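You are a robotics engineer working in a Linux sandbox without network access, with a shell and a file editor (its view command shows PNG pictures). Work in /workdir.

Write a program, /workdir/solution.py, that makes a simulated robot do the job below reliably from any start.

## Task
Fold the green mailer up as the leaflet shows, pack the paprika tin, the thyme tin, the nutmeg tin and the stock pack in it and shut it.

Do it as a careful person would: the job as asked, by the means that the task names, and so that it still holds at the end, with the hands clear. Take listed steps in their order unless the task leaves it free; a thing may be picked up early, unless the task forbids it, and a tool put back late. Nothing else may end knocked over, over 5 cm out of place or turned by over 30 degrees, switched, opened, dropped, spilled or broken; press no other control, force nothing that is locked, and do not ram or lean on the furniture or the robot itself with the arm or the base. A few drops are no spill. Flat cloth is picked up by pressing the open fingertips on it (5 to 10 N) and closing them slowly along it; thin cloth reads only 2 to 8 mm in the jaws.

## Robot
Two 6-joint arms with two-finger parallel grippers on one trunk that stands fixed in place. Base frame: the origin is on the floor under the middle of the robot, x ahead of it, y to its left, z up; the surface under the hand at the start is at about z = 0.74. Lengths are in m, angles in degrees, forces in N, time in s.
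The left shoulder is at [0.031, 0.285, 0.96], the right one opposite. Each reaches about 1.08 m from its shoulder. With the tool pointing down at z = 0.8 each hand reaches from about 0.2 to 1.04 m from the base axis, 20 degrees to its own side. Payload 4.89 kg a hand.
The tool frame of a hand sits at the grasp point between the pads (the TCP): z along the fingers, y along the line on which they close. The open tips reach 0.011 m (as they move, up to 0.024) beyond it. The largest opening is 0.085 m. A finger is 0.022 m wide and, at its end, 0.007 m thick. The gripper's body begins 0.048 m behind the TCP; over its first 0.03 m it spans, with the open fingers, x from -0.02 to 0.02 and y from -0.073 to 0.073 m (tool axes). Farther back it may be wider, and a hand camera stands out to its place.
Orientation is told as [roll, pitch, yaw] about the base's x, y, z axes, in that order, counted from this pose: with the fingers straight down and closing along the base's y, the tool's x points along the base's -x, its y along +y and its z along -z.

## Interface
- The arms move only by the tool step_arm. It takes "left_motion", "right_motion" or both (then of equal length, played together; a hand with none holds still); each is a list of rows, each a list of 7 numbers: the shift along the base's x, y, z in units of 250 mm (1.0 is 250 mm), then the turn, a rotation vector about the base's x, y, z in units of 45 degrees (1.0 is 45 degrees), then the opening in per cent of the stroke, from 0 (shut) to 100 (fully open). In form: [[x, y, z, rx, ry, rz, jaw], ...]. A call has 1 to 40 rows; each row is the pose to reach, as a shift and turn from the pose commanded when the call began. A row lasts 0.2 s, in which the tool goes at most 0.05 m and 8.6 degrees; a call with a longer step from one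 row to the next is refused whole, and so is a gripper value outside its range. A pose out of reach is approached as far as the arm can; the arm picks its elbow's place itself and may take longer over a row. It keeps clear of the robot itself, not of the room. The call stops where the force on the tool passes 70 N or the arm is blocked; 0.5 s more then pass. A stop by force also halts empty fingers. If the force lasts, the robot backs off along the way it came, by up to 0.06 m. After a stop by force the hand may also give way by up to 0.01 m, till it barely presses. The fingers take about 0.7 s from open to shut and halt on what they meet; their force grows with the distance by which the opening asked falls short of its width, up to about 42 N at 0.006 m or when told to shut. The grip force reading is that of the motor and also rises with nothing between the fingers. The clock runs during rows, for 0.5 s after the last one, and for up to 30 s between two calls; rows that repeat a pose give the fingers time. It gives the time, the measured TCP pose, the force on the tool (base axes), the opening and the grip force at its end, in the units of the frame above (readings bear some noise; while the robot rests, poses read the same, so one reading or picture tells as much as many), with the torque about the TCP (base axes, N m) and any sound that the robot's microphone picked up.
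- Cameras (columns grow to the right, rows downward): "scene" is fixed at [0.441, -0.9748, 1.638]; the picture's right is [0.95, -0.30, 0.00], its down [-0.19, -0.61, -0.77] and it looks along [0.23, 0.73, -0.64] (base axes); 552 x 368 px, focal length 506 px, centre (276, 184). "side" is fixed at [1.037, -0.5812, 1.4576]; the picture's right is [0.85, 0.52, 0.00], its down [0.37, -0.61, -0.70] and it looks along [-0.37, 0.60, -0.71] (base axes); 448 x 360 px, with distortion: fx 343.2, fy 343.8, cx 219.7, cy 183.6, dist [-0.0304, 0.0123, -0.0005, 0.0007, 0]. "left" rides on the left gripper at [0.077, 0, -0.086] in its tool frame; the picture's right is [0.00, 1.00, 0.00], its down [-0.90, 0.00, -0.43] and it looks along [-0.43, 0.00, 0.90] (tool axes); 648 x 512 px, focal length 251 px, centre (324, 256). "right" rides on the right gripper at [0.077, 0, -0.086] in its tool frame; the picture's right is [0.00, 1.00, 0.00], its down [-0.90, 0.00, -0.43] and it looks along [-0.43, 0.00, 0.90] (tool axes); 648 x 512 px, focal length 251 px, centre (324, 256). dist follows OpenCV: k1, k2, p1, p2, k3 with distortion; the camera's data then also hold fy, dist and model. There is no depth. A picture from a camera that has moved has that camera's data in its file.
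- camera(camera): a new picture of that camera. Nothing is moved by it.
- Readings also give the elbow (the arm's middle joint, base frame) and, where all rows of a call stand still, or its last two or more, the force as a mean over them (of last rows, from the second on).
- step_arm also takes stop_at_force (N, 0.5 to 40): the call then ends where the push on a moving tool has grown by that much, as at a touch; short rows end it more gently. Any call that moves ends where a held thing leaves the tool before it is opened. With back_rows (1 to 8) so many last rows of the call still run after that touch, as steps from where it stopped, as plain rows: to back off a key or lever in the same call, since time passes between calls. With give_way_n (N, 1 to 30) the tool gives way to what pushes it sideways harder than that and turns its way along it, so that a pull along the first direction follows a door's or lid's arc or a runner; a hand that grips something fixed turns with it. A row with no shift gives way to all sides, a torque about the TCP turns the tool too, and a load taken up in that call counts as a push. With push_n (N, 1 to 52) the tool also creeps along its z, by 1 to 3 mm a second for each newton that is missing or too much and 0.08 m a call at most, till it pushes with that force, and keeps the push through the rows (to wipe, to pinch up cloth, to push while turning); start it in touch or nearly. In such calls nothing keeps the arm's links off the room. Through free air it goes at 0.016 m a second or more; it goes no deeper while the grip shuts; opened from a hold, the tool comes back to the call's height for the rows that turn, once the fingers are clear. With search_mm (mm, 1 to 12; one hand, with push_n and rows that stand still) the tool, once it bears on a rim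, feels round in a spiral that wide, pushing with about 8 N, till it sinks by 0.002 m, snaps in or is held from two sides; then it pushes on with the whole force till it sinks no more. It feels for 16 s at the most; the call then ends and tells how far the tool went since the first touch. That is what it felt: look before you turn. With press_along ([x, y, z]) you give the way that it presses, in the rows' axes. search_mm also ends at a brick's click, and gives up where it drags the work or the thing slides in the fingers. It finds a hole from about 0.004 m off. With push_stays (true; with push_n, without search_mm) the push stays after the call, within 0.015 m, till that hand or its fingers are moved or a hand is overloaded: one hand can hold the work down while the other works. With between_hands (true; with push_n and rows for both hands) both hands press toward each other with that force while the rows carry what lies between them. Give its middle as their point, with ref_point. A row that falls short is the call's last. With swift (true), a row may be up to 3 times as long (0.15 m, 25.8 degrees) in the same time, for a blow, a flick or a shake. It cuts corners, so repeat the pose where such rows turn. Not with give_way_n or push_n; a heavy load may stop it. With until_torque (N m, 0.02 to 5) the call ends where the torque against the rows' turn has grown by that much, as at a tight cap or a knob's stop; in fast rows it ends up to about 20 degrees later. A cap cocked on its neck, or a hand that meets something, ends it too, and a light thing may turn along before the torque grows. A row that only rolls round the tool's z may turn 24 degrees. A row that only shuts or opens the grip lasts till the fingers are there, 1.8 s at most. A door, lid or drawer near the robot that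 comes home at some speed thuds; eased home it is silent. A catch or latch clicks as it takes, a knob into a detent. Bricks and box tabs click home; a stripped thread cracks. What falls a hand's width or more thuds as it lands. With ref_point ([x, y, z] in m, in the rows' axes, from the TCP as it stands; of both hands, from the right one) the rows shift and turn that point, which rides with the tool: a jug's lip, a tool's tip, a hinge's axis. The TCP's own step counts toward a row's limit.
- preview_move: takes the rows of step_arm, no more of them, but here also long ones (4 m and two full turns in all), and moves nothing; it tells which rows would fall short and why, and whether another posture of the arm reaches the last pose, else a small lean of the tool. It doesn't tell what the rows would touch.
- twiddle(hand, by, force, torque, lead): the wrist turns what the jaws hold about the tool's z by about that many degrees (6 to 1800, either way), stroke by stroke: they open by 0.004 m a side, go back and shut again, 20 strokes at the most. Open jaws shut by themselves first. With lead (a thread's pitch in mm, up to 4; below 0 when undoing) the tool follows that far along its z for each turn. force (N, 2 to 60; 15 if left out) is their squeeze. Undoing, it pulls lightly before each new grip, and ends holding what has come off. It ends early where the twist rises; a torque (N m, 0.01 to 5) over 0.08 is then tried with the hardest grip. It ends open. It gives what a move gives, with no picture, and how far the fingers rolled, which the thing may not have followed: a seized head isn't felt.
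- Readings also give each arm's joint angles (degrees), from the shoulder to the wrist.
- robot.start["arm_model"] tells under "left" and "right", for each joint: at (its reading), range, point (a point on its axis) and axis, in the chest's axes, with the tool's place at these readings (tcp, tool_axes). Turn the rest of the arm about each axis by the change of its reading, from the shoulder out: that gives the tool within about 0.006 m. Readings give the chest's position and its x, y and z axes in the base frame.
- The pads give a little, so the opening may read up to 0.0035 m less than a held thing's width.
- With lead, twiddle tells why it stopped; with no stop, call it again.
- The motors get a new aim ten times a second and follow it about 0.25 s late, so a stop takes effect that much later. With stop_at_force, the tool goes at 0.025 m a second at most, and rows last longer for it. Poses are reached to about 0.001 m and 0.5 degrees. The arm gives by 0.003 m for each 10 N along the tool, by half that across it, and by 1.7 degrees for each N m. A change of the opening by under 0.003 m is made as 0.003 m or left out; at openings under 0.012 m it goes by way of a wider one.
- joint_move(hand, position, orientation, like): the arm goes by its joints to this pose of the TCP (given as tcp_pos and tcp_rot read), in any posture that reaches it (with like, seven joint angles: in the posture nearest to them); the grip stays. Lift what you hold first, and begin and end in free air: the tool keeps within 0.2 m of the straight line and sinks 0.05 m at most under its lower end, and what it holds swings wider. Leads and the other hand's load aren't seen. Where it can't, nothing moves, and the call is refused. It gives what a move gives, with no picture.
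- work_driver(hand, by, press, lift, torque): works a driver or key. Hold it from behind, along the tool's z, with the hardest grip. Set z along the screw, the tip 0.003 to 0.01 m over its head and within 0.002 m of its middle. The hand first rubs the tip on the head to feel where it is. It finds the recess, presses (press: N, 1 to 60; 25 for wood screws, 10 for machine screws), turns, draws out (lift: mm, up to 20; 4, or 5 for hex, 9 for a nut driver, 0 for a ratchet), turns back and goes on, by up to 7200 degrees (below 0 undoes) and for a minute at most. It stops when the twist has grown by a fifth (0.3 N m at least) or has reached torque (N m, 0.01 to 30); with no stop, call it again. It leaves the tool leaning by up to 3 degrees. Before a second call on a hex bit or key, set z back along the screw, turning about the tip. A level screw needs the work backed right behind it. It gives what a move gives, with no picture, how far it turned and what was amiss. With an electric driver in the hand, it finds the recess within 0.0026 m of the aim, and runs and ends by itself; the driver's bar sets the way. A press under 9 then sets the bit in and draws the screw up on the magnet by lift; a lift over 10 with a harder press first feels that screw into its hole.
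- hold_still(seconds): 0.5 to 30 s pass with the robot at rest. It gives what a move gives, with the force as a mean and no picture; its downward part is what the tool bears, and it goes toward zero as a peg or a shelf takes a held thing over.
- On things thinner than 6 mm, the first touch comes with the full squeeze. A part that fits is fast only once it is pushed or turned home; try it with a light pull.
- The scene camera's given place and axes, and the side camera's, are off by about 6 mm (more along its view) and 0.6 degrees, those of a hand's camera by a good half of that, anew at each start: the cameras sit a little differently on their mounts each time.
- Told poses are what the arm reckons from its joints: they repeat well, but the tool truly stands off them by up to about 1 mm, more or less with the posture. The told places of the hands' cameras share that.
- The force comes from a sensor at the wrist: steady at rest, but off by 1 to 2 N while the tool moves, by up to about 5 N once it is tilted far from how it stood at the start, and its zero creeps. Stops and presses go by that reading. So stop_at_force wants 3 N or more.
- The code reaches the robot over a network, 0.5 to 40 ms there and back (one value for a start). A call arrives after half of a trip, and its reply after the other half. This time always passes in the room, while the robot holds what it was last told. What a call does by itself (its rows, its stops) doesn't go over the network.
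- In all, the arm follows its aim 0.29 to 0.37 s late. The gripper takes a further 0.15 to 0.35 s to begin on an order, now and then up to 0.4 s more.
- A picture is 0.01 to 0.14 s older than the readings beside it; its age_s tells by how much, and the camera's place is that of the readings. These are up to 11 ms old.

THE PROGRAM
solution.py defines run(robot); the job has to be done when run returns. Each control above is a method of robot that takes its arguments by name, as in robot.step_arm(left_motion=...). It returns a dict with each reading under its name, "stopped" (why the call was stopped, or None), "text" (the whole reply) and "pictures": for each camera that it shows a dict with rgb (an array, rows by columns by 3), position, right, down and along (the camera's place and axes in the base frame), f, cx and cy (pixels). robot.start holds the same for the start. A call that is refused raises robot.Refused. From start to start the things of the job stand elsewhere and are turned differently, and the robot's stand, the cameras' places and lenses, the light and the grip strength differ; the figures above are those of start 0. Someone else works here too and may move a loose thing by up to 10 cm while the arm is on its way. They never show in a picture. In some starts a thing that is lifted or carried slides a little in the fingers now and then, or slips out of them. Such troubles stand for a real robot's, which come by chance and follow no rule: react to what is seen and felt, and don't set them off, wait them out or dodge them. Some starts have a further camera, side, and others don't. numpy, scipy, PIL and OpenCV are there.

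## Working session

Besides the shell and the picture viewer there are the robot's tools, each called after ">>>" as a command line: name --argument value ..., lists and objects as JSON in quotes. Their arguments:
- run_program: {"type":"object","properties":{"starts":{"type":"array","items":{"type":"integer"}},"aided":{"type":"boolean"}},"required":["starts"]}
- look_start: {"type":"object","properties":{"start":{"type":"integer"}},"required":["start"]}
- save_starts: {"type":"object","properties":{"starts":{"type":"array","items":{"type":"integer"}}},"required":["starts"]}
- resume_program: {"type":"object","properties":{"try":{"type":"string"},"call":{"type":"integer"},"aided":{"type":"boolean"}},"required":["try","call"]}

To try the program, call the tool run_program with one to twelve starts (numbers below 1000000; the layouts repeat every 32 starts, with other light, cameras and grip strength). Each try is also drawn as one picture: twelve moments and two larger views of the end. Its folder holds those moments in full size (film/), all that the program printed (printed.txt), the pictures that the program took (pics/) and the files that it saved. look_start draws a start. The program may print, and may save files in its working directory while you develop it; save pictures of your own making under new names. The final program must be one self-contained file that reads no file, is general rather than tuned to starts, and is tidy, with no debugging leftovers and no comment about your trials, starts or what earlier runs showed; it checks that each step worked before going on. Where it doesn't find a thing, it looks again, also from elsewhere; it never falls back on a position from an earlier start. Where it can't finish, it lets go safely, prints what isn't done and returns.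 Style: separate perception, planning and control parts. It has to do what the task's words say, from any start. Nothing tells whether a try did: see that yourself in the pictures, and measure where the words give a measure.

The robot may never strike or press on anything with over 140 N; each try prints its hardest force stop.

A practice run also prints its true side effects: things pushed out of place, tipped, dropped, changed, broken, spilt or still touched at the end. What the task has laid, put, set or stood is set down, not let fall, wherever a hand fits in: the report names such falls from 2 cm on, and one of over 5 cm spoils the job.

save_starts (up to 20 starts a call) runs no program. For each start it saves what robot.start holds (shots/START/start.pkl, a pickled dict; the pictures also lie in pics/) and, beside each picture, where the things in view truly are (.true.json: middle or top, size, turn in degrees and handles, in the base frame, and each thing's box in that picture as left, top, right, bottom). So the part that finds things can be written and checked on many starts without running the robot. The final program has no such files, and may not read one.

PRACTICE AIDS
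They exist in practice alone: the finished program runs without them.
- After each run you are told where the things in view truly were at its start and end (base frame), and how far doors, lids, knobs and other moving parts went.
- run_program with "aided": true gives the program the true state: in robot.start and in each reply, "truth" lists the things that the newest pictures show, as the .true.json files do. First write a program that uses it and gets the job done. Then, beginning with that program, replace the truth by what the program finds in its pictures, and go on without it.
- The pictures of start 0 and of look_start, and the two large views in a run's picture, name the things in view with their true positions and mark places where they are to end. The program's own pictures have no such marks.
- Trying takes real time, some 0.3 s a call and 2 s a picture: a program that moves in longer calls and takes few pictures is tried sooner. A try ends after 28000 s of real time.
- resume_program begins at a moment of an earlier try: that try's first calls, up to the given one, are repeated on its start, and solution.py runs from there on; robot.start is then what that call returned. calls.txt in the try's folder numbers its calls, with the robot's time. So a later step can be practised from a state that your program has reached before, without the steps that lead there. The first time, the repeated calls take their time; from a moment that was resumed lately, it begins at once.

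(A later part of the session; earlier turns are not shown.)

```bash
cd /workdir && cat src/4_control.py
```

```text
# ======================================================================================
# Control
# ======================================================================================

class Blocked(Failure):
    """A hand met something, or could not get to its pose."""


class Dropped(Failure):
    """A carried thing left the fingers."""


class Arms:
    """The two hands, moved through poses in the table frame."""

    def __init__(self, robot):
        self.robot, self.reading = robot, robot.start
        self.clicks = 0
        self.carrying = None
        self.aims = {side: self.measured(side) for side in SIDES}
        self.trails = {side: [] for side in SIDES}

    def call(self, control, **arguments):
        try:
            reply = getattr(self.robot, control)(**arguments)
        except self.robot.Refused as refusal:
            raise Blocked(f"the robot refused a call ({refusal})") from refusal
        if "left_tcp_pos" in reply:
            self.reading = reply
        self.clicks += str(reply.get("heard", "")).count("click")
        return reply

    def read(self, side, key):
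        return self.reading[f"{NAME[side]}_{key}"]

    def measured(self, side):
        axes = Rotation.from_euler("xyz", self.read(side, "tcp_rot"), degrees=True).as_matrix() * (-1, 1, -1)
        pose = Pose(table_point(self.read(side, "tcp_pos")), BASE_TO_TABLE @ axes, OPEN)
        return pose.opened(1000 * self.read(side, "width"))

    def settle(self, side):
        """Reckon the next rows from where the hand truly is."""
        self.aims[side] = self.measured(side).opened(self.aims[side].opening)

    def motions(self, rows):
        def row(aim, pose):
            spin = Rotation.from_matrix(pose.axes @ aim.axes.T).as_rotvec(degrees=True)
            values = (*(pose.point - aim.point) @ BASE_TO_TABLE / 250, *spin @ BASE_TO_TABLE / 45, pose.opening / OPEN * 100)
            return [float(value) for value in values]

        return {f"{NAME[side]}_motion": [row(self.aims[side], poses[side]) for poses in rows] for side in rows[0]}

    def move(self, paths, step=40.0, swing=8.0, **options):
        """Take one or both hands through their paths. True if a touch ended the move."""
        rows = rows_along(self.aims, paths, step, swing)
        while rows:
            batch = rows[:40]
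            stopped = self.call("step_arm", **self.motions(batch), **options)["stopped"]
            if stopped:
                gaps = [sum(np.linalg.norm(row[side].point - self.measured(side).point) for side in row) for row in batch]
                batch = batch[:np.argmin(gaps) + 1]
            rows = rows[len(batch):]
            for side in paths:
                self.aims[side] = batch[-1][side]
                self.trails[side] += [row[side] for row in batch]
            astray = any(np.linalg.norm(self.aims[side].point - self.measured(side).point) > 20 for side in paths)
            if stopped or astray or "push_n" in options:
                for side in paths:
                    self.settle(side)
            if stopped and "left the tool" in stopped:
                if self.carrying in paths:
                    raise Dropped("a thing slipped out of the fingers")
                rows = rows_along(self.aims, {side: [row[side] for row in batch[-1:] + rows] for side in paths}, step, swing)
            elif stopped and "stop_at_force" in options:
                return True
            elif stopped or astray:
                raise Blocked(stopped or "a hand fell short of its pose")
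        return False

    def run(self, side, *strokes):
        touched = False
        for stroke in strokes:
            options = {} if stroke.stop is None else {"stop_at_force": stroke.stop}
            touched = self.move({side: stroke.poses}, stroke.step, stroke.swing, **options)
            if stroke.dwell:
                self.call("hold_still", seconds=stroke.dwell)
        return touched

    def reaches(self, side, poses):
        rows = [{side: pose} for pose in poses]
        return "fall short" not in self.call("preview_move", **self.motions(rows))["text"]

    def press(self, side, force):
        self.move({side: [self.aims[side]]}, push_n=force, push_stays=True, press_along=[0, 0, -1])

    def lift(self, sides, height):
        """Take pressing hands straight up."""
        self.move({side: [self.aims[side].shifted(z=15), self.aims[side].shifted(z=height)] for side in sides})
        for side in sides:
            self.settle(side)

    def mark(self):
        self.trails = {side: [self.aims[side]] for side in SIDES}

    def retrace(self, side):
        """Go back the way the hand came since the last mark."""
        with suppress(Blocked):
            self.move({side: self.trails[side][::-1]})
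        self.settle(side)

    def grips(self, side):
        return self.read(side, "gripper_force") > 6


class Job:
    """The steps of the job. Each one looks at what it has done, and tries again where that falls short."""

    def __init__(self, robot):
        self.arms = Arms(robot)
        self.trims = {side: np.zeros(6) for side in SIDES}
        self.first_views = [View(side, robot.start["pictures"][NAME[side]], self.trims[side]) for side in SIDES]
        self.mailer = Mailer(Frame(0, 730, 0))
        self.edge = None
        self.things = {}
        self.packed = {}

    def steps(self):
        return [("find the mailer and the things", self.survey),
                ("make room on the table", self.make_room),
                ("fold up the back wall", self.fold_back_wall),
                ("fold up the front wall", self.fold_front_wall),
                ("fold in the ears", self.fold_ears),
                ("roll in the side walls", self.roll_side_walls),
                ("move the box on to the table", self.carry_box),
                ("pack the things", self.pack_things),
                ("fold the lid's tuck and wings", self.fold_lid_flaps),
                ("shut the lid", self.shut_lid)]

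    # ---- Looking ----------------------------------------------------------------------

    def views_from(self, poses):
        self.arms.move({side: [pose] * 2 for side, pose in poses.items()})
        for side in poses:
            self.arms.settle(side)
        self.arms.mark()
        return [View(side, self.arms.call("camera", camera=NAME[side])["pictures"][NAME[side]], self.trims[side])
                for side in poses]

    def table_views(self, number):
        return self.views_from({side: table_lookout(side, number) for side in SIDES})

    def lookout(self, side, number=0):
        x, y, _ = self.mailer.frame.outward((0, 40, 0))
        return mailer_lookout(side, number).on(Frame(np.clip(x, WORK_LINE - 30, WORK_LINE + 30), min(y, 800) - 40, self.edge.yaw))

    def close_views(self, number):
        return self.views_from({side: self.lookout(side, number) for side in SIDES})

    def survey(self):
        views = list(self.first_views) + self.table_views(0)
        for number in (1, 2, 3):
            views += self.table_views(number)
            self.mailer = refine(search(self.mailer, views, 250, 180), views, trims=list(self.trims.values()))
            self.edge = find_table_edge(views)
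            if self.edge and agreement(self.mailer, views) > 0.6:
                break
        else:
            raise Failure("the mailer or the table's edge is not to be seen")
        self.calibrate()
        self.edge = find_table_edge(views) or self.edge
        self.find_things(HUES, views[2:])

    def calibrate(self):
        """Learn from close views of the flat blank how the cameras sit on their mounts."""
        for _ in range(3):
            views = [view for number in (3, 4, 5, 0) for view in self.close_views(number)]
            self.mailer = refine(self.mailer, views, trims=list(self.trims.values()))
            if agreement(self.mailer, views) > 0.8:
                return
            self.inspect()

    def find_things(self, names, views=()):
        """Find these things on the table, in the views given or else in new ones."""
        missing, numbers = list(names), [0, 2, 3, 1]
        while missing and numbers:
            views = views or self.table_views(numbers.pop(0))
            for name in list(missing):
                thing = find_thing(name, views, (-620, 620), (self.edge.y, self.edge.y + 460))
                if thing:
                    self.things[name] = thing
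                    missing.remove(name)
            views = ()
        if missing:
            raise Failure(f"the {missing[0]} is not to be seen")

    def inspect(self, ranges=None, *guesses):
        """Look at the mailer with both hands. The creases of ranges may have moved within them, likely as guessed."""
        ranges = ranges or {}
        starts = [self.mailer.folded(guess) for guess in guesses or [{}]]
        for number in range(3):
            views = self.close_views(number)
            fit = best_fit([follow(start, views, ranges) for start in starts], views)
            if agreement(fit, views) < 0.7:
                fit = best_fit([fit, follow(search(starts[0], views, 110, 36), views, ranges)], views)
            if agreement(fit, views) > 0.55:
                self.mailer = fit
                return
        raise Failure("the mailer does not look as it should")

    # ---- Working on the mailer --------------------------------------------------------

    @contextmanager
    def holding(self, hold):
        touch = hold.touch.on(self.mailer.frame)
        try:
            self.arms.move({hold.side: [touch.shifted(z=z) for z in (hold.height, 27, 14, 11)]})
            self.arms.run(hold.side, Stroke([touch.shifted(z=-7)], step=2, stop=3))
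            self.arms.press(hold.side, hold.force)
            yield
        finally:
            self.arms.lift([hold.side], hold.height)

    def perform(self, side, strokes):
        """Run strokes that are given in the mailer's frame; a blocked hand goes back the way it came."""
        try:
            self.arms.run(side, *(stroke.on(self.mailer.frame) for stroke in strokes))
        except Blocked:
            self.arms.retrace(side)
            return False
        return True

    def work(self, hold, strokes):
        with self.holding(hold):
            return self.perform(-hold.side, strokes)

    def crease(self, name, least, aim, first, most, fold_to):
        """Overfold a crease, further each time, till it no longer springs back below the least fold."""
        top = first
        for _ in range(3):
            fold_to(top)
            if self.mailer.fold(name) >= least:
                return
            top = min(most, top + (aim - self.mailer.fold(name)) / 0.6)
        if self.mailer.fold(name) < least - 8:
            raise Failure(f"the {name} springs back to {self.mailer.fold(name):.0f} degrees")

    def slide(self, berth):
        """Press on the mailer with both hands and slide it, till it lies as it should at the table's edge."""
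        for _ in range(10):
            if berth.reached(self.mailer.frame, self.edge):
                return
            frames = berth.pull(self.mailer.frame, self.edge)
            paths = {side: berth.pressing_poses(side, frames) for side in SIDES}
            self.arms.move({side: [path[0].shifted(z=z) for z in (100, 25, 7)] for side, path in paths.items()})
            self.arms.move({side: [path[0].shifted(z=-2)] for side, path in paths.items()}, step=3)
            try:
                self.arms.move({side: [self.arms.aims[side]] * 3 for side in SIDES}, push_n=10)
                self.arms.move({side: path[1:] for side, path in paths.items()}, step=20, swing=6, push_n=10)
            finally:
                self.arms.lift(SIDES, 70)
            self.mailer = replace(self.mailer, frame=frames[-1])
            self.inspect()
        raise Failure("the mailer does not slide to the table's edge")

    def fold_back_wall(self):
        for _ in range(3):
            self.slide(BLANK_AT_EDGE)
            self.lift_lid()
            self.inspect({"back wall": (0, 70)}, {"back wall": 45})
            if self.mailer.fold("back wall") > 25:
                break
        else:
            raise Failure("the lid does not come off the table")

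        def fold_to(top):
            self.work(FLAP_HOLD, back_wall_fold(self.mailer.fold("back wall"), top))
            self.inspect({"back wall": (40, 100)}, {"back wall": 88, "left back ear": -20, "right back ear": -20})

        self.crease("back wall", 85, 89, 164, 178, fold_to)

    def lift_lid(self):
        approach, strokes = seesaw()
        self.arms.move({side: [pose.on(self.mailer.frame) for pose in path] for side, path in approach.items()})
        if all(self.perform(side, [stroke]) for side, stroke in strokes):
            self.work(LID_HOLD, lid_lift())
        else:
            self.arms.retrace(LEFT)
            self.arms.retrace(RIGHT)

    def fold_front_wall(self):
        def fold_to(top):
            self.slide(FRONT_WALL_OVER_EDGE)
            self.work(FRONT_WALL_HOLD, front_wall_fold(self.mailer.fold("front wall"), top))
            self.inspect({"front wall": (0, 100)}, {"front wall": 88, "left front ear": -22, "right front ear": -22})

        self.crease("front wall", 85, 89, 158, 168, fold_to)

    def fold_ears(self):
        for side in (RIGHT, LEFT):
            ears = {end: part(side, name) for end, name in ((1, "back ear"), (-1, "front ear"))}
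            for top in (153, 158, 162):
                loose = [end for end, name in ears.items() if self.mailer.fold(name) < 68]
                if loose:
                    self.work(floor_hold(-side), [stroke for end in loose for stroke in ear_fold(side, end, top)])
                    self.inspect({"back wall": (66, 94), "front wall": (66, 94), **{name: (-32, 112) for name in ears.values()}},
                                 {ears[end]: 88 for end in loose})
            if min(self.mailer.fold(name) for name in ears.values()) < 58:
                raise Failure(f"a {NAME[side]} ear does not stay folded in")
        sagging = [end for end, name in ((1, "back wall"), (-1, "front wall")) if self.mailer.fold(name) < 87]
        if sagging:
            self.work(floor_hold(LEFT), [stroke for end in sagging for stroke in wall_nudge(end)])
            self.inspect({"back wall": (66, 94), "front wall": (66, 94)}, {"back wall": 88, "front wall": 88})

    def roll_side_walls(self):
        self.make_room()
        self.slide(SIDE_FLAPS_OVER_EDGE)
        for side in (RIGHT, LEFT):
            self.roll_side_wall(side)

    def roll_side_wall(self, side):
        outer, top, inner = creases = [part(side, name) for name in ("outer wall", "wall top", "inner wall")]
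        ears = {part(side, "front ear"): 90, part(side, "back ear"): 90}
        outcomes = [(90, 85, 95), (52, 58, 40), (52, 38, 70), (52, 15, 80), (50, 53, 3), (40, 0, 0), (0, 0, 0)]
        for _ in range(4):
            clicks = self.arms.clicks
            with self.holding(floor_hold(-side)):
                strokes = flap_lift(side) if self.mailer.fold(outer) < 20 else []
                strokes += wall_top_crease(side, again=self.mailer.fold(inner) > 25)
                if self.perform(side, strokes + wall_roll(side)):
                    for y, force in ((0, 18), (28, 22), (-22, 22)):
                        if self.arms.clicks < clicks + 2:
                            self.perform(side, wall_seat(side, y, force))
            guesses = outcomes[:1] if self.arms.clicks >= clicks + 2 else outcomes
            self.inspect({outer: (0, 94), "back wall": (76, 94), "front wall": (76, 94)},
                         *({**ears, **dict(zip(creases, folds))} for folds in guesses))
            if self.arms.clicks > clicks and self.mailer.fold(outer) > 80:
                return
        raise Failure(f"the {NAME[side]} wall's tabs do not click into their slots")

    def carry_box(self):
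        """Pinch both side walls, and slide the box wholly on to the table."""
        start = self.mailer.frame
        goal = Frame(WORK_LINE, max(self.edge.y + 88, 640), BOX_YAW)
        for poses, frame, step in (([(110, 40), (100, 40), (35, 40)], start, 40), ([(33, 0)] * 4, start, 40),
                                   ([(34, 0), (33, 0)], goal, 20), ([(33, 35)] * 3 + [(105, 35)], goal, 40)):
            self.arms.move({side: [wall_pinch(side, *pose).on(frame) for pose in poses] for side in SIDES}, step)
        self.mailer = replace(self.mailer, frame=goal)
        self.inspect({"back wall": (84, 94), "lid": (-8, 8)}, {"back wall": 90, "front wall": 90})
        if self.mailer.frame.y < self.edge.y + 62:
            raise Failure("the box still hangs over the table's edge")

    # ---- Moving the things ------------------------------------------------------------

    def others(self, name):
        return [thing for other, thing in self.things.items() if other != name and other not in self.packed]

    def take(self, name, tilts, any_way=False):
        """Look closely at a thing, grip it and lift it off the table. Gives the hand and its grasp."""
        for _ in range(6):
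            thing = self.things[name]
            side = RIGHT if thing.frame.x > 0 else LEFT
            obstacles = [other.footprint for other in self.others(name)]
            if self.mailer.fold("right outer wall") > 45:
                obstacles.append(Footprint(self.mailer.frame, (110, 66)))
            grasp = next((grasp for grasp in grasps(thing, obstacles, tilts, any_way)
                          if self.arms.reaches(side, [grasp.hover(thing.place), grasp.at(thing.place)])), None)
            if grasp is None:
                raise Failure(f"the {name} lies out of reach")
            views = self.views_from({side: grasp.hover(thing.place)})
            seen = find_thing(name, views, *((middle - 140, middle + 140) for middle in thing.place))
            if seen is None:
                self.find_things([name])
                continue
            self.things[name] = seen
            twist = wrap(seen.frame.yaw - thing.frame.yaw, 180)
            if np.linalg.norm(seen.place - thing.place) < 15 and abs(twist) < 12:
                grasp = replace(grasp, spin=grasp.spin + twist)
                if self.grip(side, grasp.at(seen.place), grasp.width):
                    return side, grasp
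        raise Failure(f"the {name} cannot be gripped")

    def grip(self, side, pose, width):
        wide = pose.opened(width + 24)
        if not self.arms.run(side, Stroke([wide.withdrawn(45), wide.withdrawn(22)]), Stroke([wide], step=5, stop=6)):
            self.arms.run(side, Stroke([pose] * 4))
            if self.arms.grips(side):
                self.arms.carrying = side
                return True
        self.arms.run(side, Stroke([self.arms.aims[side].opened(wide.opening)] * 3 + [wide.withdrawn(80)]))
        return False

    def deliver(self, side, path, rest, width):
        """Carry the gripped thing along a path, lower it till it stands and let go. False if it slips out."""
        try:
            self.arms.run(side, Stroke(path + [rest.shifted(z=14)], step=30))
            arrived = self.arms.grips(side)
            if arrived:
                self.arms.run(side, Stroke([rest.shifted(z=-3)], step=3, stop=4))
        except Dropped:
            arrived = False
        self.arms.carrying = None
        loose = self.arms.aims[side].opened(width + 6)
        self.arms.run(side, Stroke([loose] * 3), Stroke([loose.shifted(z=max(10, 80 - loose.point[2]))]))
        return arrived

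    def make_room(self):
        """Set aside the things that lie where the blank or the hands will pass."""
        flat = self.mailer.fold("back wall") < 20
        frames = BLANK_AT_EDGE.sweep(self.mailer.frame, self.edge) if flat else [self.mailer.frame]
        fresh, moved = flat, []
        for _ in range(14):
            names = [name for name, thing in self.things.items() if in_the_way(thing, frames, self.edge)]
            if names:
                name = max(names, key=lambda name: abs(self.things[name].frame.x) - 500 * moved.count(name))
                self.set_aside(name, frames)
                fresh = False
                moved.append(name)
            elif fresh:
                break
            else:
                self.find_things(HUES)
                fresh = True
        else:
            raise Failure("there is no room to fold the mailer")
        self.inspect()

    def set_aside(self, name, frames):
        side, grasp = self.take(name, (0, 15, 28), any_way=True)
        thing = self.things[name]
        place = parking_place(thing, self.others(name), frames, self.edge)
        turned = replace(grasp, spin=grasp.spin - thing.frame.yaw if name == STOCK else grasp.spin)
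        path = [grasp.at(thing.place, CARRY_HEIGHT), turned.at(place, CARRY_HEIGHT)]
        if self.deliver(side, path, turned.at(place), grasp.width):
            self.things[name] = Thing(name, Frame(*place))
        else:
            self.find_things([name])

    def pack_things(self):
        tins = [name for name in HUES if name != STOCK]
        for name, slot in [*zip(tins, TIN_SLOTS), (STOCK, STOCK_SLOT)]:
            for _ in range(5):
                if name not in self.packed:
                    self.pack(name, slot)
            if name not in self.packed:
                raise Failure(f"the {name} does not get into the box")
        self.inspect()

    def pack(self, name, slot):
        slot = free_slot(slot, name, list(self.packed.values()))
        side, grasp = self.take(name, (slot.tilt,))
        frame, square = self.mailer.frame, replace(grasp, spin=0.0)
        way = [((side * 240, slot.place[1] - 10), CARRY_HEIGHT), ((side * 180, slot.place[1]), 72), (slot.place, 72)]
        path = [grasp.at(self.things[name].place, CARRY_HEIGHT)] + [square.at(*spot).on(frame) for spot in way]
        arrived = self.deliver(side, path, square.at(slot.place, CARD + slot.level).on(frame), grasp.width)
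        if arrived and slot.pushed_to:
            self.perform(side, tin_push(slot))
        self.look_inside(side, [*self.packed, name])
        self.arms.move({side: [self.lookout(side)]})
        if name not in self.packed:
            self.find_things([name])
            self.inspect()

    def look_inside(self, side, names):
        """Note where these things lie in the mailer, in its frame."""
        frame = self.mailer.frame
        views = self.views_from({side: inside_lookout().on(frame)})
        for name in names:
            thing = find_thing(name, views, (frame.x - 100, frame.x + 100), (frame.y - 60, frame.y + 60), CARD)
            if thing:
                x, y, _ = frame.inward(thing.frame.origin)
                if abs(x) < 85 and abs(y) < 48:
                    self.packed[name] = Thing(name, Frame(x, y, thing.frame.yaw - frame.yaw))

    # ---- The lid ----------------------------------------------------------------------

    def fold_lid_flaps(self):
        def fold_tuck(top):
            self.work(rim_hold(LEFT), tuck_fold(self.mailer.fold("tuck"), top))
            self.inspect({"tuck": (0, 100), "lid": (-8, 8)}, {"tuck": 60})

        self.crease("tuck", 50, 60, 105, 125, fold_tuck)
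        for side in (RIGHT, LEFT):
            def fold_wing(top, side=side):
                self.work(rim_hold(-side), wing_fold(side, 49 * cos_sin(top)[1] - 1))
                self.inspect({part(side, "wing"): (0, 112), "lid": (-8, 8)}, {part(side, "wing"): 90})

            self.crease(part(side, "wing"), 85, 92, 159, 165, fold_wing)

    def shut_lid(self):
        inside = {"lid": 90, "tuck": 90, "left wing": 90, "right wing": 90}
        for _ in range(4):
            if self.mailer.fold("lid") < 70:
                entry, home = lid_close(LEFT)
                if self.work(rim_hold(RIGHT), entry):
                    self.arms.move({RIGHT: [self.lookout(RIGHT)]})
                    self.perform(LEFT, home)
            else:
                self.perform(LEFT, lid_press(LEFT))
            self.inspect({"lid": (0, 96)}, inside)
            if self.mailer.fold("lid") > 86:
                return
        raise Failure("the lid does not stay shut")

    def let_go(self):
        """Set down what is carried, and take both hands up."""
        with suppress(Failure):
            side = self.arms.carrying
            if side:
                self.arms.carrying = None
                self.arms.run(side, Stroke([self.arms.aims[side].shifted(z=-90)], step=4, stop=4))
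                self.arms.run(side, Stroke([self.arms.aims[side].opened(self.arms.aims[side].opening + 12)] * 3))
            self.arms.move({side: [aim.shifted(z=max(0, 150 - aim.point[2]))] for side, aim in self.arms.aims.items()})


def run(robot):
    job = Job(robot)
    steps = job.steps()
    for number, (_, step) in enumerate(steps):
        try:
            step()
        except Failure as failure:
            job.let_go()
            print(f"Stopped, as {failure}. Not done: {'; '.join(title for title, _ in steps[number:])}.")
            return
    print("The mailer is folded, packed and shut.")
```

```bash
cd /workdir && cat src/devwrap.py; cat build; cat brief; cat tv.py; cat ed.py; cat resume.py; ls; ls runs | tail -12
```

```text
# ---- dev only ----
import builtins, pickle, time, os, traceback
DEV = dict(truth=False, resume=None, stop=None, verbose=True, save=True)
_log = open('log.txt', 'w'); _t0 = time.time(); T = {}; FRESH = set(); N = [0]; SEEN = {}; PICS = {}; J = []
np.set_printoptions(precision=1, suppress=True, linewidth=200)
def log(*a): builtins.print(*a, file=_log, flush=True)
def ab(n): return ''.join(w[0] for w in n.split()).upper()
def note(r):
    if 'truth' in r:
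        t = r['truth']; t = t['things'] if isinstance(t, dict) else t; FRESH.clear()
        for x in t:
            n = x['name'].replace('green mailer ', '').replace('lid wing', 'wing').replace('tuck flap', 'tuck'); T[n] = x; FRESH.add(n)
def true_mailer():
    m = T['green mailer']; c = table_point(m['centre']); a = m['yaw'] + 90; num = den = 0
    for n, k in {'left outer wall': (-103.3, 0), 'right outer wall': (103.3, 0), 'front wall': (0, -59), 'back wall': (0, 59)}.items():
        if n in FRESH:
            d = (turn(Z, a).T @ (table_point(T[n]['pivot']) - c))[:2]; num += k[0] * d[1] - k[1] * d[0]; den += k[0]**2 + k[1]**2
    return Mailer(Frame(c[0], c[1], wrap(a + np.clip(np.degrees(num / (den + 1e4)), -.5, .5))), {n: T[n]['now'] for n in PANELS if n in T and 'now' in T[n]})
def f0(v): return ','.join('%.0f' % x for x in v)
def show(tag, sides=SIDES):
    job = J[0]; A = job.arms; fr = job.mailer.frame; s = '#%d %s t%.0f' % (N[0], tag, A.reading['time'])
    for side in sides:
        p = A.measured(side); s += ' %s(%s)F(%s)w%.0f' % (NAME[side][0], f0(fr.inward(p.point + p.axes[:, 2] * tip_reach(p.opening))), f0(fr.axes.T @ BASE_TO_TABLE @ A.read(side, 'force')), p.opening)
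    if T:
        m = true_mailer(); tilt = T['green mailer']['tilt']; s += ' M(%s,%.1f)%s' % (f0(fr.inward(m.frame.origin)[:2]), wrap(m.frame.yaw - fr.yaw), ' tilt%s' % tilt if tilt else '')
        for n, v in m.folds.items():
            if abs(v - SEEN.get(n, 0)) > 2.5: SEEN[n] = v; s += ' %s=%.0f' % (ab(n), v)
    log(s)
_call = Arms.call
def call(self, control, **kw):
    r = _call(self, control, **kw); N[0] += 1; note(r)
    if control == 'camera': PICS[kw['camera']] = r['pictures'][kw['camera']]
    if r.get('heard'): log('   heard', r['heard'])
    if r.get('stopped') and 'changed by' not in r['stopped']: log('   stopped #%d' % N[0], r['stopped'][:110])
    if control == 'preview_move' and 'short' in r['text']: log('   preview', r['text'][:120])
    return r
Arms.call = call
_move = Arms.move
def move(self, paths, *a, **kw):
    import sys; f = sys._getframe(1); 
    while f.f_code.co_name in ('run', '<genexpr>', 'perform', 'work'): f = f.f_back
    try: return _move(self, paths, *a, **kw)
    except Failure as e: log('   !!', repr(e)[:160]); raise
    finally:
        if DEV['verbose'] and f.f_code.co_name not in ('views_from', 'lift', 'press'): show(f.f_code.co_name[:9], list(paths))
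Arms.move = move
_views = Job.views_from
def views_from(self, poses):
    v = _views(self, poses); LAST[:] = [{s: PICS[NAME[s]] for s in poses}]; LASTV[:] = [v]; return v
LAST = []; LASTV = []; Job.views_from = views_from
def dump(kind, **kw):
    if DEV['save']:
        pics = {s: {**p, 'rgb': cv2.imencode('.png', p['rgb'])[1]} for s, p in LAST[0].items()}
        pickle.dump(dict(pics=pics, trims=J[0].trims, T=T, fresh=set(FRESH), **kw), open('%s_%03d.pkl' % (kind, N[0]), 'wb'))
def plain(m): return (m.frame.x, m.frame.y, m.frame.yaw, dict(m.folds))
_inspect = Job.inspect
def verdict(self, ranges):
    views = LASTV[0]; fit = self.mailer
    s = 'LOOK #%d ag %.2f at(%.0f,%.0f,%.1f)' % (N[0], agreement(fit, views), fit.frame.x, fit.frame.y, fit.frame.yaw)
    if T:
        m = true_mailer(); s += ' err(%.1f,%.1f,%.1f)' % (*m.frame.inward(fit.frame.origin)[:2], wrap(fit.frame.yaw - m.frame.yaw))
        s += ''.join(' %s=%.0f/%.0f%s' % (ab(n), fit.fold(n), m.fold(n), '' if n in FRESH else '?') for n in PANELS if n in ranges or (abs(fit.fold(n) - m.fold(n)) > 6 and n in FRESH))
    else: s += ''.join(' %s=%.0f' % (ab(n), fit.fold(n)) for n in ranges)
    log(s)
def inspect(self, ranges=None, *guesses):
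    before = self.mailer; n = N[0]
    try: _inspect(self, ranges, *guesses)
    except Failure:
        log('inspect failed')
        if not DEV['truth']: raise
    finally:
        dump('look', expected=plain(before.folded(guesses[0] if guesses else {})), guesses=guesses, ranges=ranges or {}, truth=plain(true_mailer()) if T else None)
    if N[0] > n + 3: log('   looked again')
    verdict(self, ranges or {})
    if DEV['truth']: self.mailer = true_mailer()
    checkpoint(self, None)
Job.inspect = inspect
_calibrate = Job.calibrate
def calibrate(self):
    log('trims before', *self.trims.values()); _calibrate(self); verdict(self, {})
Job.calibrate = calibrate
_find = find_thing
def find_thing(name, views, xs, ys, foot=0.0):
    g = _find(name, views, xs, ys, foot); s = '  see #%d %s %s' % (N[0], name[:5], g and f0([*g.place, g.frame.yaw]))
    if len(views) == 1: dump('thing' + name[0], name=name, xs=xs, ys=ys, foot=foot)
    if name in T:
        t = Thing(name, Frame(*table_point(T[name]['centre'])[:2], wrap(T[name]['yaw'] + 90, 180) if name == STOCK else 0))
        s += ' err %s' % f0([*(g.place - t.place), wrap(g.frame.yaw - t.frame.yaw, 180)]) if g else ' true %s' % f0(t.place)
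        if T[name]['tilt']: s += ' tilt %s' % T[name]['tilt']
    log(s); return g
def checkpoint(job, number):
    if number is not None: STEP[0] = number
    st = dict(number=STEP[0], mailer=plain(job.mailer), edge=job.edge and (job.edge.x, job.edge.y, job.edge.yaw), trims=job.trims, T=T,
              things={k: (t.frame.x, t.frame.y, t.frame.yaw) for k, t in job.things.items()}, packed={k: (t.frame.x, t.frame.y, t.frame.yaw) for k, t in job.packed.items()})
    pickle.dump(st, open('state_%03d.pkl' % N[0], 'wb'))
STEP = [0]
def run(robot):
    first = 0; note(robot.start)
    if DEV['resume'] and robot.start['time'] > 1:
        st = pickle.loads(DEV['resume']); N[0] = DEV['call'] + 1; T.update({**st['T'], **T} if 'truth' in robot.start else {}); r = robot.hold_still(seconds=0.5)
        class Proxy:
            start = {**r, 'pictures': {n: dict(position=np.zeros(3), right=X, down=Y, along=Z, f=1, cx=1, cy=1, rgb=np.ones((20, 20, 3))) for n in ('left', 'right')}}
            def __getattr__(self, k): return getattr(robot, k)
        job = Job(Proxy()); first = DEV.get('step', st['number']); job.mailer = Mailer(Frame(*st['mailer'][:3]), st['mailer'][3]); job.edge = Frame(*st['edge']); job.trims = st['trims']
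        exec(DEV.get('then', ''), globals(), dict(job=job))
        job.things = {k: Thing(k, Frame(*v)) for k, v in st['things'].items()}; job.packed = {k: Thing(k, Frame(*v)) for k, v in st['packed'].items()}
    else: job = Job(robot)
    J.append(job)
    for number, (title, step) in enumerate(job.steps()):
        if number < first: continue
        if DEV['stop'] == number: break
        checkpoint(job, number); log('=== %d %s #%d t%.0f wall %.0f' % (number, title, N[0], job.arms.reading['time'], time.time() - _t0))
        try: step()
        except Failure as failure:
            log('FAILED', failure); print('FAILED', title, failure); job.let_go(); break
        except Exception: log(traceback.format_exc()); print('CRASH', traceback.format_exc()[-400:]); break
        if number == 0:
            m = job.mailer.frame; log('edge', job.edge, 'mailer', f0([m.x, m.y, m.yaw]), 'trims', *job.trims.values())
            if T: show('survey')
    else: print('all done')
    log('END #%d t%.0f wall %.0f' % (N[0], job.arms.reading['time'], time.time() - _t0))
#!/bin/bash
# ./build            -> plain solution.py ;  ./build dev [python statements] -> with the logging wrapper
cd /workdir
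cat src/1_geometry.py src/2_perception.py src/3_planning.py src/4_control.py > solution.py
if [ "$1" = dev ]; then cat src/devwrap.py >> solution.py; shift; for l in "$@"; do echo "$l" >> solution.py; done; fi
python3 -c "import ast;ast.parse(open('solution.py').read())"
#!/bin/bash
# brief RUNGLOB : one screen per run
for d in runs/$1; do echo "## $d"; grep -v "^#\|see #\|left the tool\|^trims" $d/log.txt | sed 's/ at([^)]*)//; s/ wall [0-9]*$//; s/^=== \([0-9]\) .* \(#[0-9]* t[0-9]*\)/[\1 \2]/; s/np.float64//g; s/LOOK //' | cut -c1-150 | tr '\n' ';' ; echo; done
# things offline: tv.py GLOB [draw]
from pv import *
def true_thing(d,n): return Thing(n,Frame(*table_point(d['T'][n]['centre'])[:2],wrap(d['T'][n]['yaw']+90,180) if n==STOCK else 0))
def tile(d,sc=2,r=110,masks=True):
    v=d['views'][0]; t=true_thing(d,d['name']); im=(255*(np.clip(v.rgb,0,255)/255)**.6).astype('u1')[...,::-1].copy()
    c=v.project(vec(np.mean(d['xs']),np.mean(d['ys']),20) if d['foot'] else t.frame.origin).astype(int)
    im=cv2.resize(im,None,fx=sc,fy=sc,interpolation=cv2.INTER_CUBIC)
    for n in (HUES if d['foot'] else [d['name']]):
        m=cv2.resize((v.hue_mask(n)>0).astype('u1'),None,fx=sc,fy=sc,interpolation=cv2.INTER_NEAREST)
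        cv2.drawContours(im,cv2.findContours(m,cv2.RETR_LIST,cv2.CHAIN_APPROX_NONE)[0],-1,(255,255,255),1)
    im=np.pad(im,((400,400),(400,400),(0,0))); c=c*sc+400; w=int(r*1.5) if d['foot'] else r
    return im[c[1]-r*sc:c[1]+r*sc,c[0]-w*sc:c[0]+w*sc]
if __name__=='__main__':
    ims=[tile(load(f)) for g in sys.argv[1:] for f in sorted(glob.glob('runs/'+g+'.pkl'))]
    cv2.imwrite('pics/m.png',np.hstack(ims))
class Ed:
    def __init__(s,n): import glob; s.f=glob.glob(f'/workdir/src/{n}*')[0]; s.s=open(s.f).read()
    def rep(s,a,b,n=1):
        assert s.s.count(a)==n,(s.s.count(a),a); s.s=s.s.replace(a,b); return s
    def span(s,a,b,new):
        i=s.s.index(a); j=s.s.index(b,i+1) if b else len(s.s); s.s=s.s[:i]+new+s.s[j:]; return s
    def __enter__(s): return s
    def __exit__(s,t,*a):
        if t is None: open(s.f,'w').write(s.s)
# resume.py RUN_START CALL [statements]: build a dev solution that goes on from that checkpoint
import sys,glob,subprocess
r,_,s=sys.argv[1].partition('_'); d=glob.glob('runs/%03d_start%s'%(int(r),s or '*'))[0]; c=int(sys.argv[2]); b=open(f'{d}/state_{c:03d}.pkl','rb').read()
subprocess.run(['./build','dev',f"DEV.update(resume={b!r}, call={c})",*sys.argv[3:]]); print(d.split('/')[1],c)
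base.py
brief
build
cal.py
dev.py
e1.py
e2.py
e3.py
ed.py
geo.py
lg
mock.py
model.py
mont.py
ortho_all.py
ortho_hands.py
pics
pv.py
pv_fit.py
pv_q.pkl
resume.py
runs
scan.py
shots
solution.py
src
start0
steps.py
t1.py
t2.py
t_flat.py
truth_tab.py
tv.py
042_start4
042_start5
043_start5
044_start1
044_start4
045_start32
045_start43
045_start44
045_start48
045_start52
045_start54
046_start43
```

```bash
cd /workdir && cat pv.py; sed -n '/=== 7/,$p' runs/045_start54/log.txt | cut -c1-170
```

```text
# offline perception check: pv.py GLOB [draw]
import sys,glob,pickle,time
exec(open('src/1_geometry.py').read()+open('src/2_perception.py').read())
def ab(n): return ''.join(w[0] for w in n.split()).upper()
def load(f):
    d=pickle.load(open(f,'rb'))
    d['views']=[View(s,{**p,'rgb':cv2.imdecode(p['rgb'],1)},d['trims'][s].copy()) for s,p in d['pics'].items()]
    for k in('expected','truth'):
        if d.get(k): d[k]=Mailer(Frame(*d[k][:3]),dict(d[k][3]))
    return d
def draw(views,m,out='pics/m.png',sc=2,wire=False):
    ims=[]
    for v in views:
        im=cv2.resize((255*(np.clip(v.rgb,0,255)/255)**.7).astype('u1')[...,::-1],None,fx=sc,fy=sc,interpolation=cv2.INTER_CUBIC).copy()
        r0=visible_rim(m,v); r=traced_rim(m,v,2)
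        for p,f in zip(r0.seen_at,r.found): cv2.circle(im,tuple(np.round((p+.5)*sc-.5).astype(int)),1,(255,0,0) if f else (0,0,255),-1)
        P=(np.vstack([v.project(c) for c in m.corners()])*sc); lo=np.maximum(P.min(0)-20,0).astype(int); hi=(P.max(0)+20).astype(int)
        ims.append(im[lo[1]:hi[1],lo[0]:hi[0]])
    h=max(i.shape[0] for i in ims); cv2.imwrite(out,np.hstack([np.pad(i,((0,h-i.shape[0]),(0,4),(0,0))) for i in ims]))
def report(f,d,fit):
    m=d['truth']; s='%s ag %.2f (true %.2f) err(%.1f,%.1f,%.1f)'%(f[5:].replace('start','').replace('look_','')[:-4],agreement(fit,d['views']),agreement(m,d['views']),*m.frame.inward(fit.frame.origin)[:2],wrap(fit.frame.yaw-m.frame.yaw))
    print(s+''.join(' %s=%.0f/%.0f%s'%(ab(n),fit.fold(n),m.fold(n),'' if n in d['fresh'] else '?') for n in d['ranges']))
if __name__=='__main__':
    for f in sorted(glob.glob('runs/'+sys.argv[1]+'.pkl')):
        d=load(f); fit=follow(d['expected'],d['views'],d['ranges']); report(f,d,fit)
        if len(sys.argv)>2: draw(d['views'],d['truth'] if sys.argv[2]=='t' else fit)
=== 7 pack the things #269 t496 wall 780
  see #272 papri -408,530,0 err -2,3,0
#273 grip t500 l(-431,-84,33)F(-0,1,-1)w72 M(1,0,-0.0)
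#274 grip t502 l(-430,-76,13)F(-1,0,-0)w72 M(1,0,-0.0)
#275 grip t504 l(-430,-74,7)F(-0,-0,-0)w48 M(1,0,-0.0)
#276 deliver t508 l(-27,24,25)F(-0,0,-1)w48 M(1,0,-0.0)
#277 deliver t510 l(-28,24,11)F(-0,1,-0)w48 M(1,0,-0.0)
#278 deliver t512 l(-28,23,12)F(-0,0,-0)w54 M(1,0,-0.0)
#279 deliver t513 l(-27,23,61)F(-0,1,-1)w54 M(1,0,-0.0)
#280 pack t515 l(16,24,32)F(-0,0,-1)w0 M(1,0,-0.0)
#281 pack t517 l(16,24,11)F(-0,0,-0)w0 M(1,0,-0.0)
#282 pack t518 l(-23,24,10)F(0,1,-1)w0 M(-1,0,0.2)
#283 pack t520 l(-17,24,90)F(-0,1,-2)w0 M(-1,0,0.2)
  see #285 papri -41,648,0 err 4,-7,0
#286 pack t523 l(-220,-2,150)F(-0,-0,-2)w85 M(-1,0,0.0)
  see #289 nutme 404,509,0 err -2,2,0
#290 grip t527 r(376,-167,34)F(-1,0,1)w72 M(-1,0,0.2)
#291 grip t528 r(377,-163,13)F(-1,0,0)w72 M(-1,0,0.2)
#292 grip t531 r(377,-162,8)F(-0,0,4)w48 M(-1,0,0.2)
#293 deliver t535 r(28,-15,24)F(-1,0,-0)w48 M(-1,0,-0.0)
#294 deliver t537 r(28,-15,11)F(-0,1,1)w48 M(-1,0,-0.0)
#295 deliver t539 r(28,-15,12)F(-0,1,-0)w54 M(-1,0,-0.0)
#296 deliver t540 r(28,-15,59)F(-0,1,-0)w54 M(-1,0,-0.0)
#297 pack t542 r(-16,-16,31)F(-0,-0,0)w0 M(-1,0,0.2)
#298 pack t543 r(-16,-16,11)F(-1,-1,0)w0 M(-1,0,0.2)
#299 pack t545 r(21,-17,11)F(-1,-0,0)w0 M(-1,0,-0.2)
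#300 pack t546 r(15,-16,89)F(-0,0,-0)w0 M(-1,0,-0.2)
  see #302 papri -41,644,0 err 4,-11,0
  see #302 nutme 71,640,0 err -2,13,0
#303 pack t549 r(210,-37,150)F(-0,-0,0)w85 M(-1,0,0.0)
  see #306 thyme -496,606,0 err 4,8,0
#307 grip t554 l(-513,4,34)F(-0,-0,-0)w72 M(-1,0,-0.2)
#308 grip t556 l(-512,7,13)F(-0,0,-0)w72 M(-1,0,-0.2)
#309 grip t558 l(-512,8,7)F(-0,0,-0)w48 M(-1,0,-0.2)
#310 deliver t562 l(-8,-29,24)F(-0,0,-1)w48 M(-1,-4,1.2)
#311 deliver t564 l(-7,-28,20)F(-0,0,-0)w48 M(-1,-4,1.2)
#312 deliver t565 l(-7,-28,22)F(-0,0,-0)w54 M(-1,-4,1.2)
#313 deliver t566 l(-8,-28,60)F(-0,0,-1)w54 M(-1,-4,1.2)
  see #315 papri -41,644,0 err 4,-6,0
  see #315 nutme 71,636,0 err -2,11,0
  see #315 thyme 15,604,0 err 4,2,0
#316 pack t569 l(-220,-2,150)F(-0,-0,-2)w85 M(-1,-4,1.1)
  see #319 stock 375,617,1 err -2,2,1
#320 grip t573 r(356,-63,34)F(-1,0,0)w85 M(-1,-4,1.1)
#321 grip t575 r(357,-55,13)F(-0,0,0)w85 M(-1,-4,1.1)
#322 grip t576 r(357,-53,7)F(-1,0,0)w63 M(-1,-4,1.1)
#323 deliver t581 r(16,34,24)F(-0,0,0)w63 M(-1,-4,1.0)
#324 deliver t583 r(16,34,10)F(-1,0,1)w63 M(-1,-4,1.0)
#325 deliver t584 r(16,33,12)F(-0,0,0)w70 M(-1,-4,1.0)
#326 deliver t585 r(16,33,65)F(-0,1,-0)w70 M(-1,-4,1.0)
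  see #328 papri -37,640,0 err 8,-10,0
  see #328 nutme 71,636,0 err -2,11,0
  see #328 thyme None true 11,602
  see #328 stock 26,676,4 err -2,3,-0
#329 pack t589 r(209,-37,150)F(-0,-0,0)w85 M(-1,-4,1.1)
LOOK #332 ag 0.91 at(13,636,6.2) err(-0.9,-0.2,0.3)
=== 8 fold the lid's tuck and wings #332 t590 wall 880
#333 holding t592 l(-99,-25,73)F(-0,0,-1)w0 M(1,0,-0.1)
#334 holding t594 l(-100,-25,63)F(-1,-0,-1)w0 M(1,0,-0.1)
#336 fold_tuck t599 r(57,60,204)F(0,-1,1)w50 M(11,1,0.9)
#337 fold_tuck t601 r(58,60,204)F(2,-1,1)w3 M(11,0,-0.1)
#338 fold_tuck t606 r(58,30,167)F(-1,-1,3)w3 M(11,36,0.2) tilt2 L=13 T=88
#340 fold_tuck t613 r(59,33,188)F(0,-0,2)w3 M(11,27,0.1) tilt1 L=9 T=51
#341 fold_tuck t616 r(171,33,187)F(-0,-1,1)w30 M(12,24,-0.8)
LOOK #345 ag 0.79 at(22,661,5.7) err(-0.4,-0.3,0.5) L=7/2? T=47/51?
#346 holding t622 l(-99,-25,73)F(-1,0,-1)w0 M(0,0,-0.4) L=2
#347 holding t624 l(-99,-25,63)F(-1,0,-1)w0 M(0,0,-0.4)
#349 fold_tuck t628 r(57,37,195)F(-0,-1,2)w50 M(0,0,-0.3)
#350 fold_tuck t630 r(57,38,195)F(-2,-1,2)w3 M(1,0,-0.7) T=47
#351 fold_tuck t634 r(57,34,158)F(-1,-4,1)w3 M(1,1,-0.4) T=124 RW=-23
#353 fold_tuck t642 r(57,31,182)F(-2,-1,1)w3 M(0,1,-0.4) T=74 RW=-10
#354 fold_tuck t645 r(169,31,183)F(-0,-2,2)w30 M(0,1,-0.4)
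LOOK #358 ag 0.74 at(22,662,5.5) err(-0.7,-0.1,-0.2) L=4/1? T=68/71? RW=0/-10
#359 holding t652 l(-98,-25,73)F(-1,0,-1)w0 M(1,0,0.3) T=71
#360 holding t654 l(-98,-24,63)F(-0,0,-0)w0 M(1,0,0.3)
#362 fold_wing t659 r(129,105,112)F(11,0,4)w51 M(-3,5,2.6) tilt1 LBE=91
#363 fold_wing t663 r(77,51,111)F(1,-1,1)w50 M(-3,5,2.7) RW=112
#364 fold_wing t665 r(68,44,110)F(4,3,1)w36 M(-3,5,2.7) RW=129
#365 fold_wing t666 r(61,48,111)F(3,2,2)w26 M(-3,5,2.7) L=7 RW=145
#366 fold_wing t667 r(60,53,112)F(3,2,2)w17 M(-3,5,2.7) RW=160
#368 fold_wing t676 r(165,49,111)F(-0,-1,1)w50 M(-3,5,2.6) RW=94
LOOK #372 ag 0.77 at(18,666,8.3) err(-1.0,-0.7,0.2) L=6/7? RW=95/94
#373 holding t684 r(99,-25,74)F(-0,-1,0)w0 M(1,1,-0.4) L=0
#374 holding t686 r(99,-25,64)F(-1,-1,1)w0 M(1,1,-0.4)
#376 fold_wing t692 l(-125,105,110)F(-1,0,-2)w50 M(1,1,-0.3)
#377 fold_wing t696 l(-78,51,110)F(-3,-0,-2)w50 M(1,1,-0.1) tilt1 LW=119
#378 fold_wing t697 l(-67,44,110)F(-2,0,-2)w36 M(1,1,-0.1) LW=130
#379 fold_wing t699 l(-61,49,110)F(-1,-0,-2)w26 M(1,1,-0.1) LW=146
#380 fold_wing t700 l(-59,54,110)F(-1,-1,-1)w17 M(1,1,-0.1) LW=158
#382 fold_wing t709 l(-166,51,110)F(0,0,-2)w50 M(1,1,-0.0) LW=93
LOOK #386 ag 0.78 at(18,667,8.5) err(-1.5,-0.1,0.3) L=2/-0? LW=93/93
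=== 9 shut the lid #386 t715 wall 1123
#387 holding t717 r(99,-25,73)F(-1,-1,0)w0 M(2,0,-0.3)
#388 holding t719 r(99,-25,64)F(-1,-1,1)w0 M(2,0,-0.3)
#390 shut_lid t724 l(-0,31,152)F(-1,0,0)w85 M(2,0,-0.4)
#391 shut_lid t727 l(-0,-43,142)F(1,2,2)w85 M(2,0,-0.4) L=42
#392 shut_lid t728 l(0,-33,134)F(0,0,2)w66 M(2,0,-0.4)
#393 shut_lid t730 l(-1,-32,128)F(-0,3,1)w63 M(2,0,-0.4)
#394 shut_lid t732 l(-1,-29,119)F(-1,0,3)w60 M(2,0,-0.4) T=76
#395 shut_lid t734 l(0,-26,112)F(0,-0,2)w56 M(2,0,-0.4) L=45 T=89
#396 shut_lid t735 l(-0,-23,105)F(-0,-2,4)w47 M(2,0,-0.4) L=49 T=102
#397 shut_lid t736 l(0,-21,99)F(-2,-3,5)w47 M(2,0,-0.4) L=53 T=109
#398 shut_lid t738 l(-0,-20,90)F(-1,-3,6)w51 M(2,0,-0.4) L=58
#399 shut_lid t740 l(-0,-23,83)F(-2,-2,6)w54 M(2,0,-0.4) L=64
#400 shut_lid t741 l(-0,-26,79)F(-1,-2,6)w54 M(2,0,-0.4) L=70 T=102
#402 shut_lid t744 r(204,-51,150)F(-1,-1,0)w85 M(2,2,-0.4)
#403 shut_lid t746 l(-1,-41,76)F(-0,1,0)w85 M(2,1,-0.4) L=74
#404 shut_lid t748 l(-0,-43,69)F(-2,1,3)w85 M(2,1,-0.4) L=81 T=98
#405 shut_lid t748 l(-0,-43,112)F(-0,0,-1)w85 M(2,1,-0.4)
#406 shut_lid t750 l(-0,-45,95)F(-0,0,0)w0 M(2,1,-0.4)
#407 shut_lid t753 l(0,-45,75)F(-1,1,2)w0 M(2,1,-0.4)
#409 shut_lid t756 l(-0,-46,119)F(-1,0,-1)w0 M(1,1,-0.3)
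LOOK #412 ag 0.70 at(18,667,8.5) err(-0.6,-0.5,0.3) L=85/82?
#413 shut_lid t764 l(0,-44,94)F(-0,0,-0)w0 M(1,0,-0.4)
#414 shut_lid t767 l(0,-44,75)F(-1,1,3)w0 M(1,0,-0.4)
#416 shut_lid t770 l(0,-46,119)F(-0,0,-1)w0 M(1,0,-0.3)
LOOK #419 ag 0.71 at(19,667,8.6) err(-0.5,-0.4,0.3) L=84/82?
#420 shut_lid t778 l(-0,-45,95)F(-1,0,0)w0 M(1,0,-0.4)
#421 shut_lid t781 l(-0,-44,75)F(-1,0,3)w0 M(1,0,-0.4)
#423 shut_lid t783 l(-0,-46,119)F(-1,0,-1)w0 M(1,0,-0.4)
LOOK #426 ag 0.75 at(19,668,8.4) err(-0.5,-0.2,0.2) L=85/82?
#427 shut_lid t790 l(-0,-44,95)F(-1,0,-0)w0 M(0,0,-0.3)
#428 shut_lid t794 l(0,-44,75)F(-1,0,2)w0 M(0,0,-0.3)
#430 shut_lid t796 l(-1,-45,118)F(-1,0,-1)w0 M(0,0,-0.2)
LOOK #433 ag 0.73 at(19,668,8.4) err(-0.4,-0.4,0.2) L=85/82?
FAILED the lid does not stay shut
#434 let_go t801 l(-222,12,149)F(-1,0,-2)w85 r(204,-51,150)F(-0,-1,0)w85 M(0,0,-0.2)
END #434 t801 wall 1255
```

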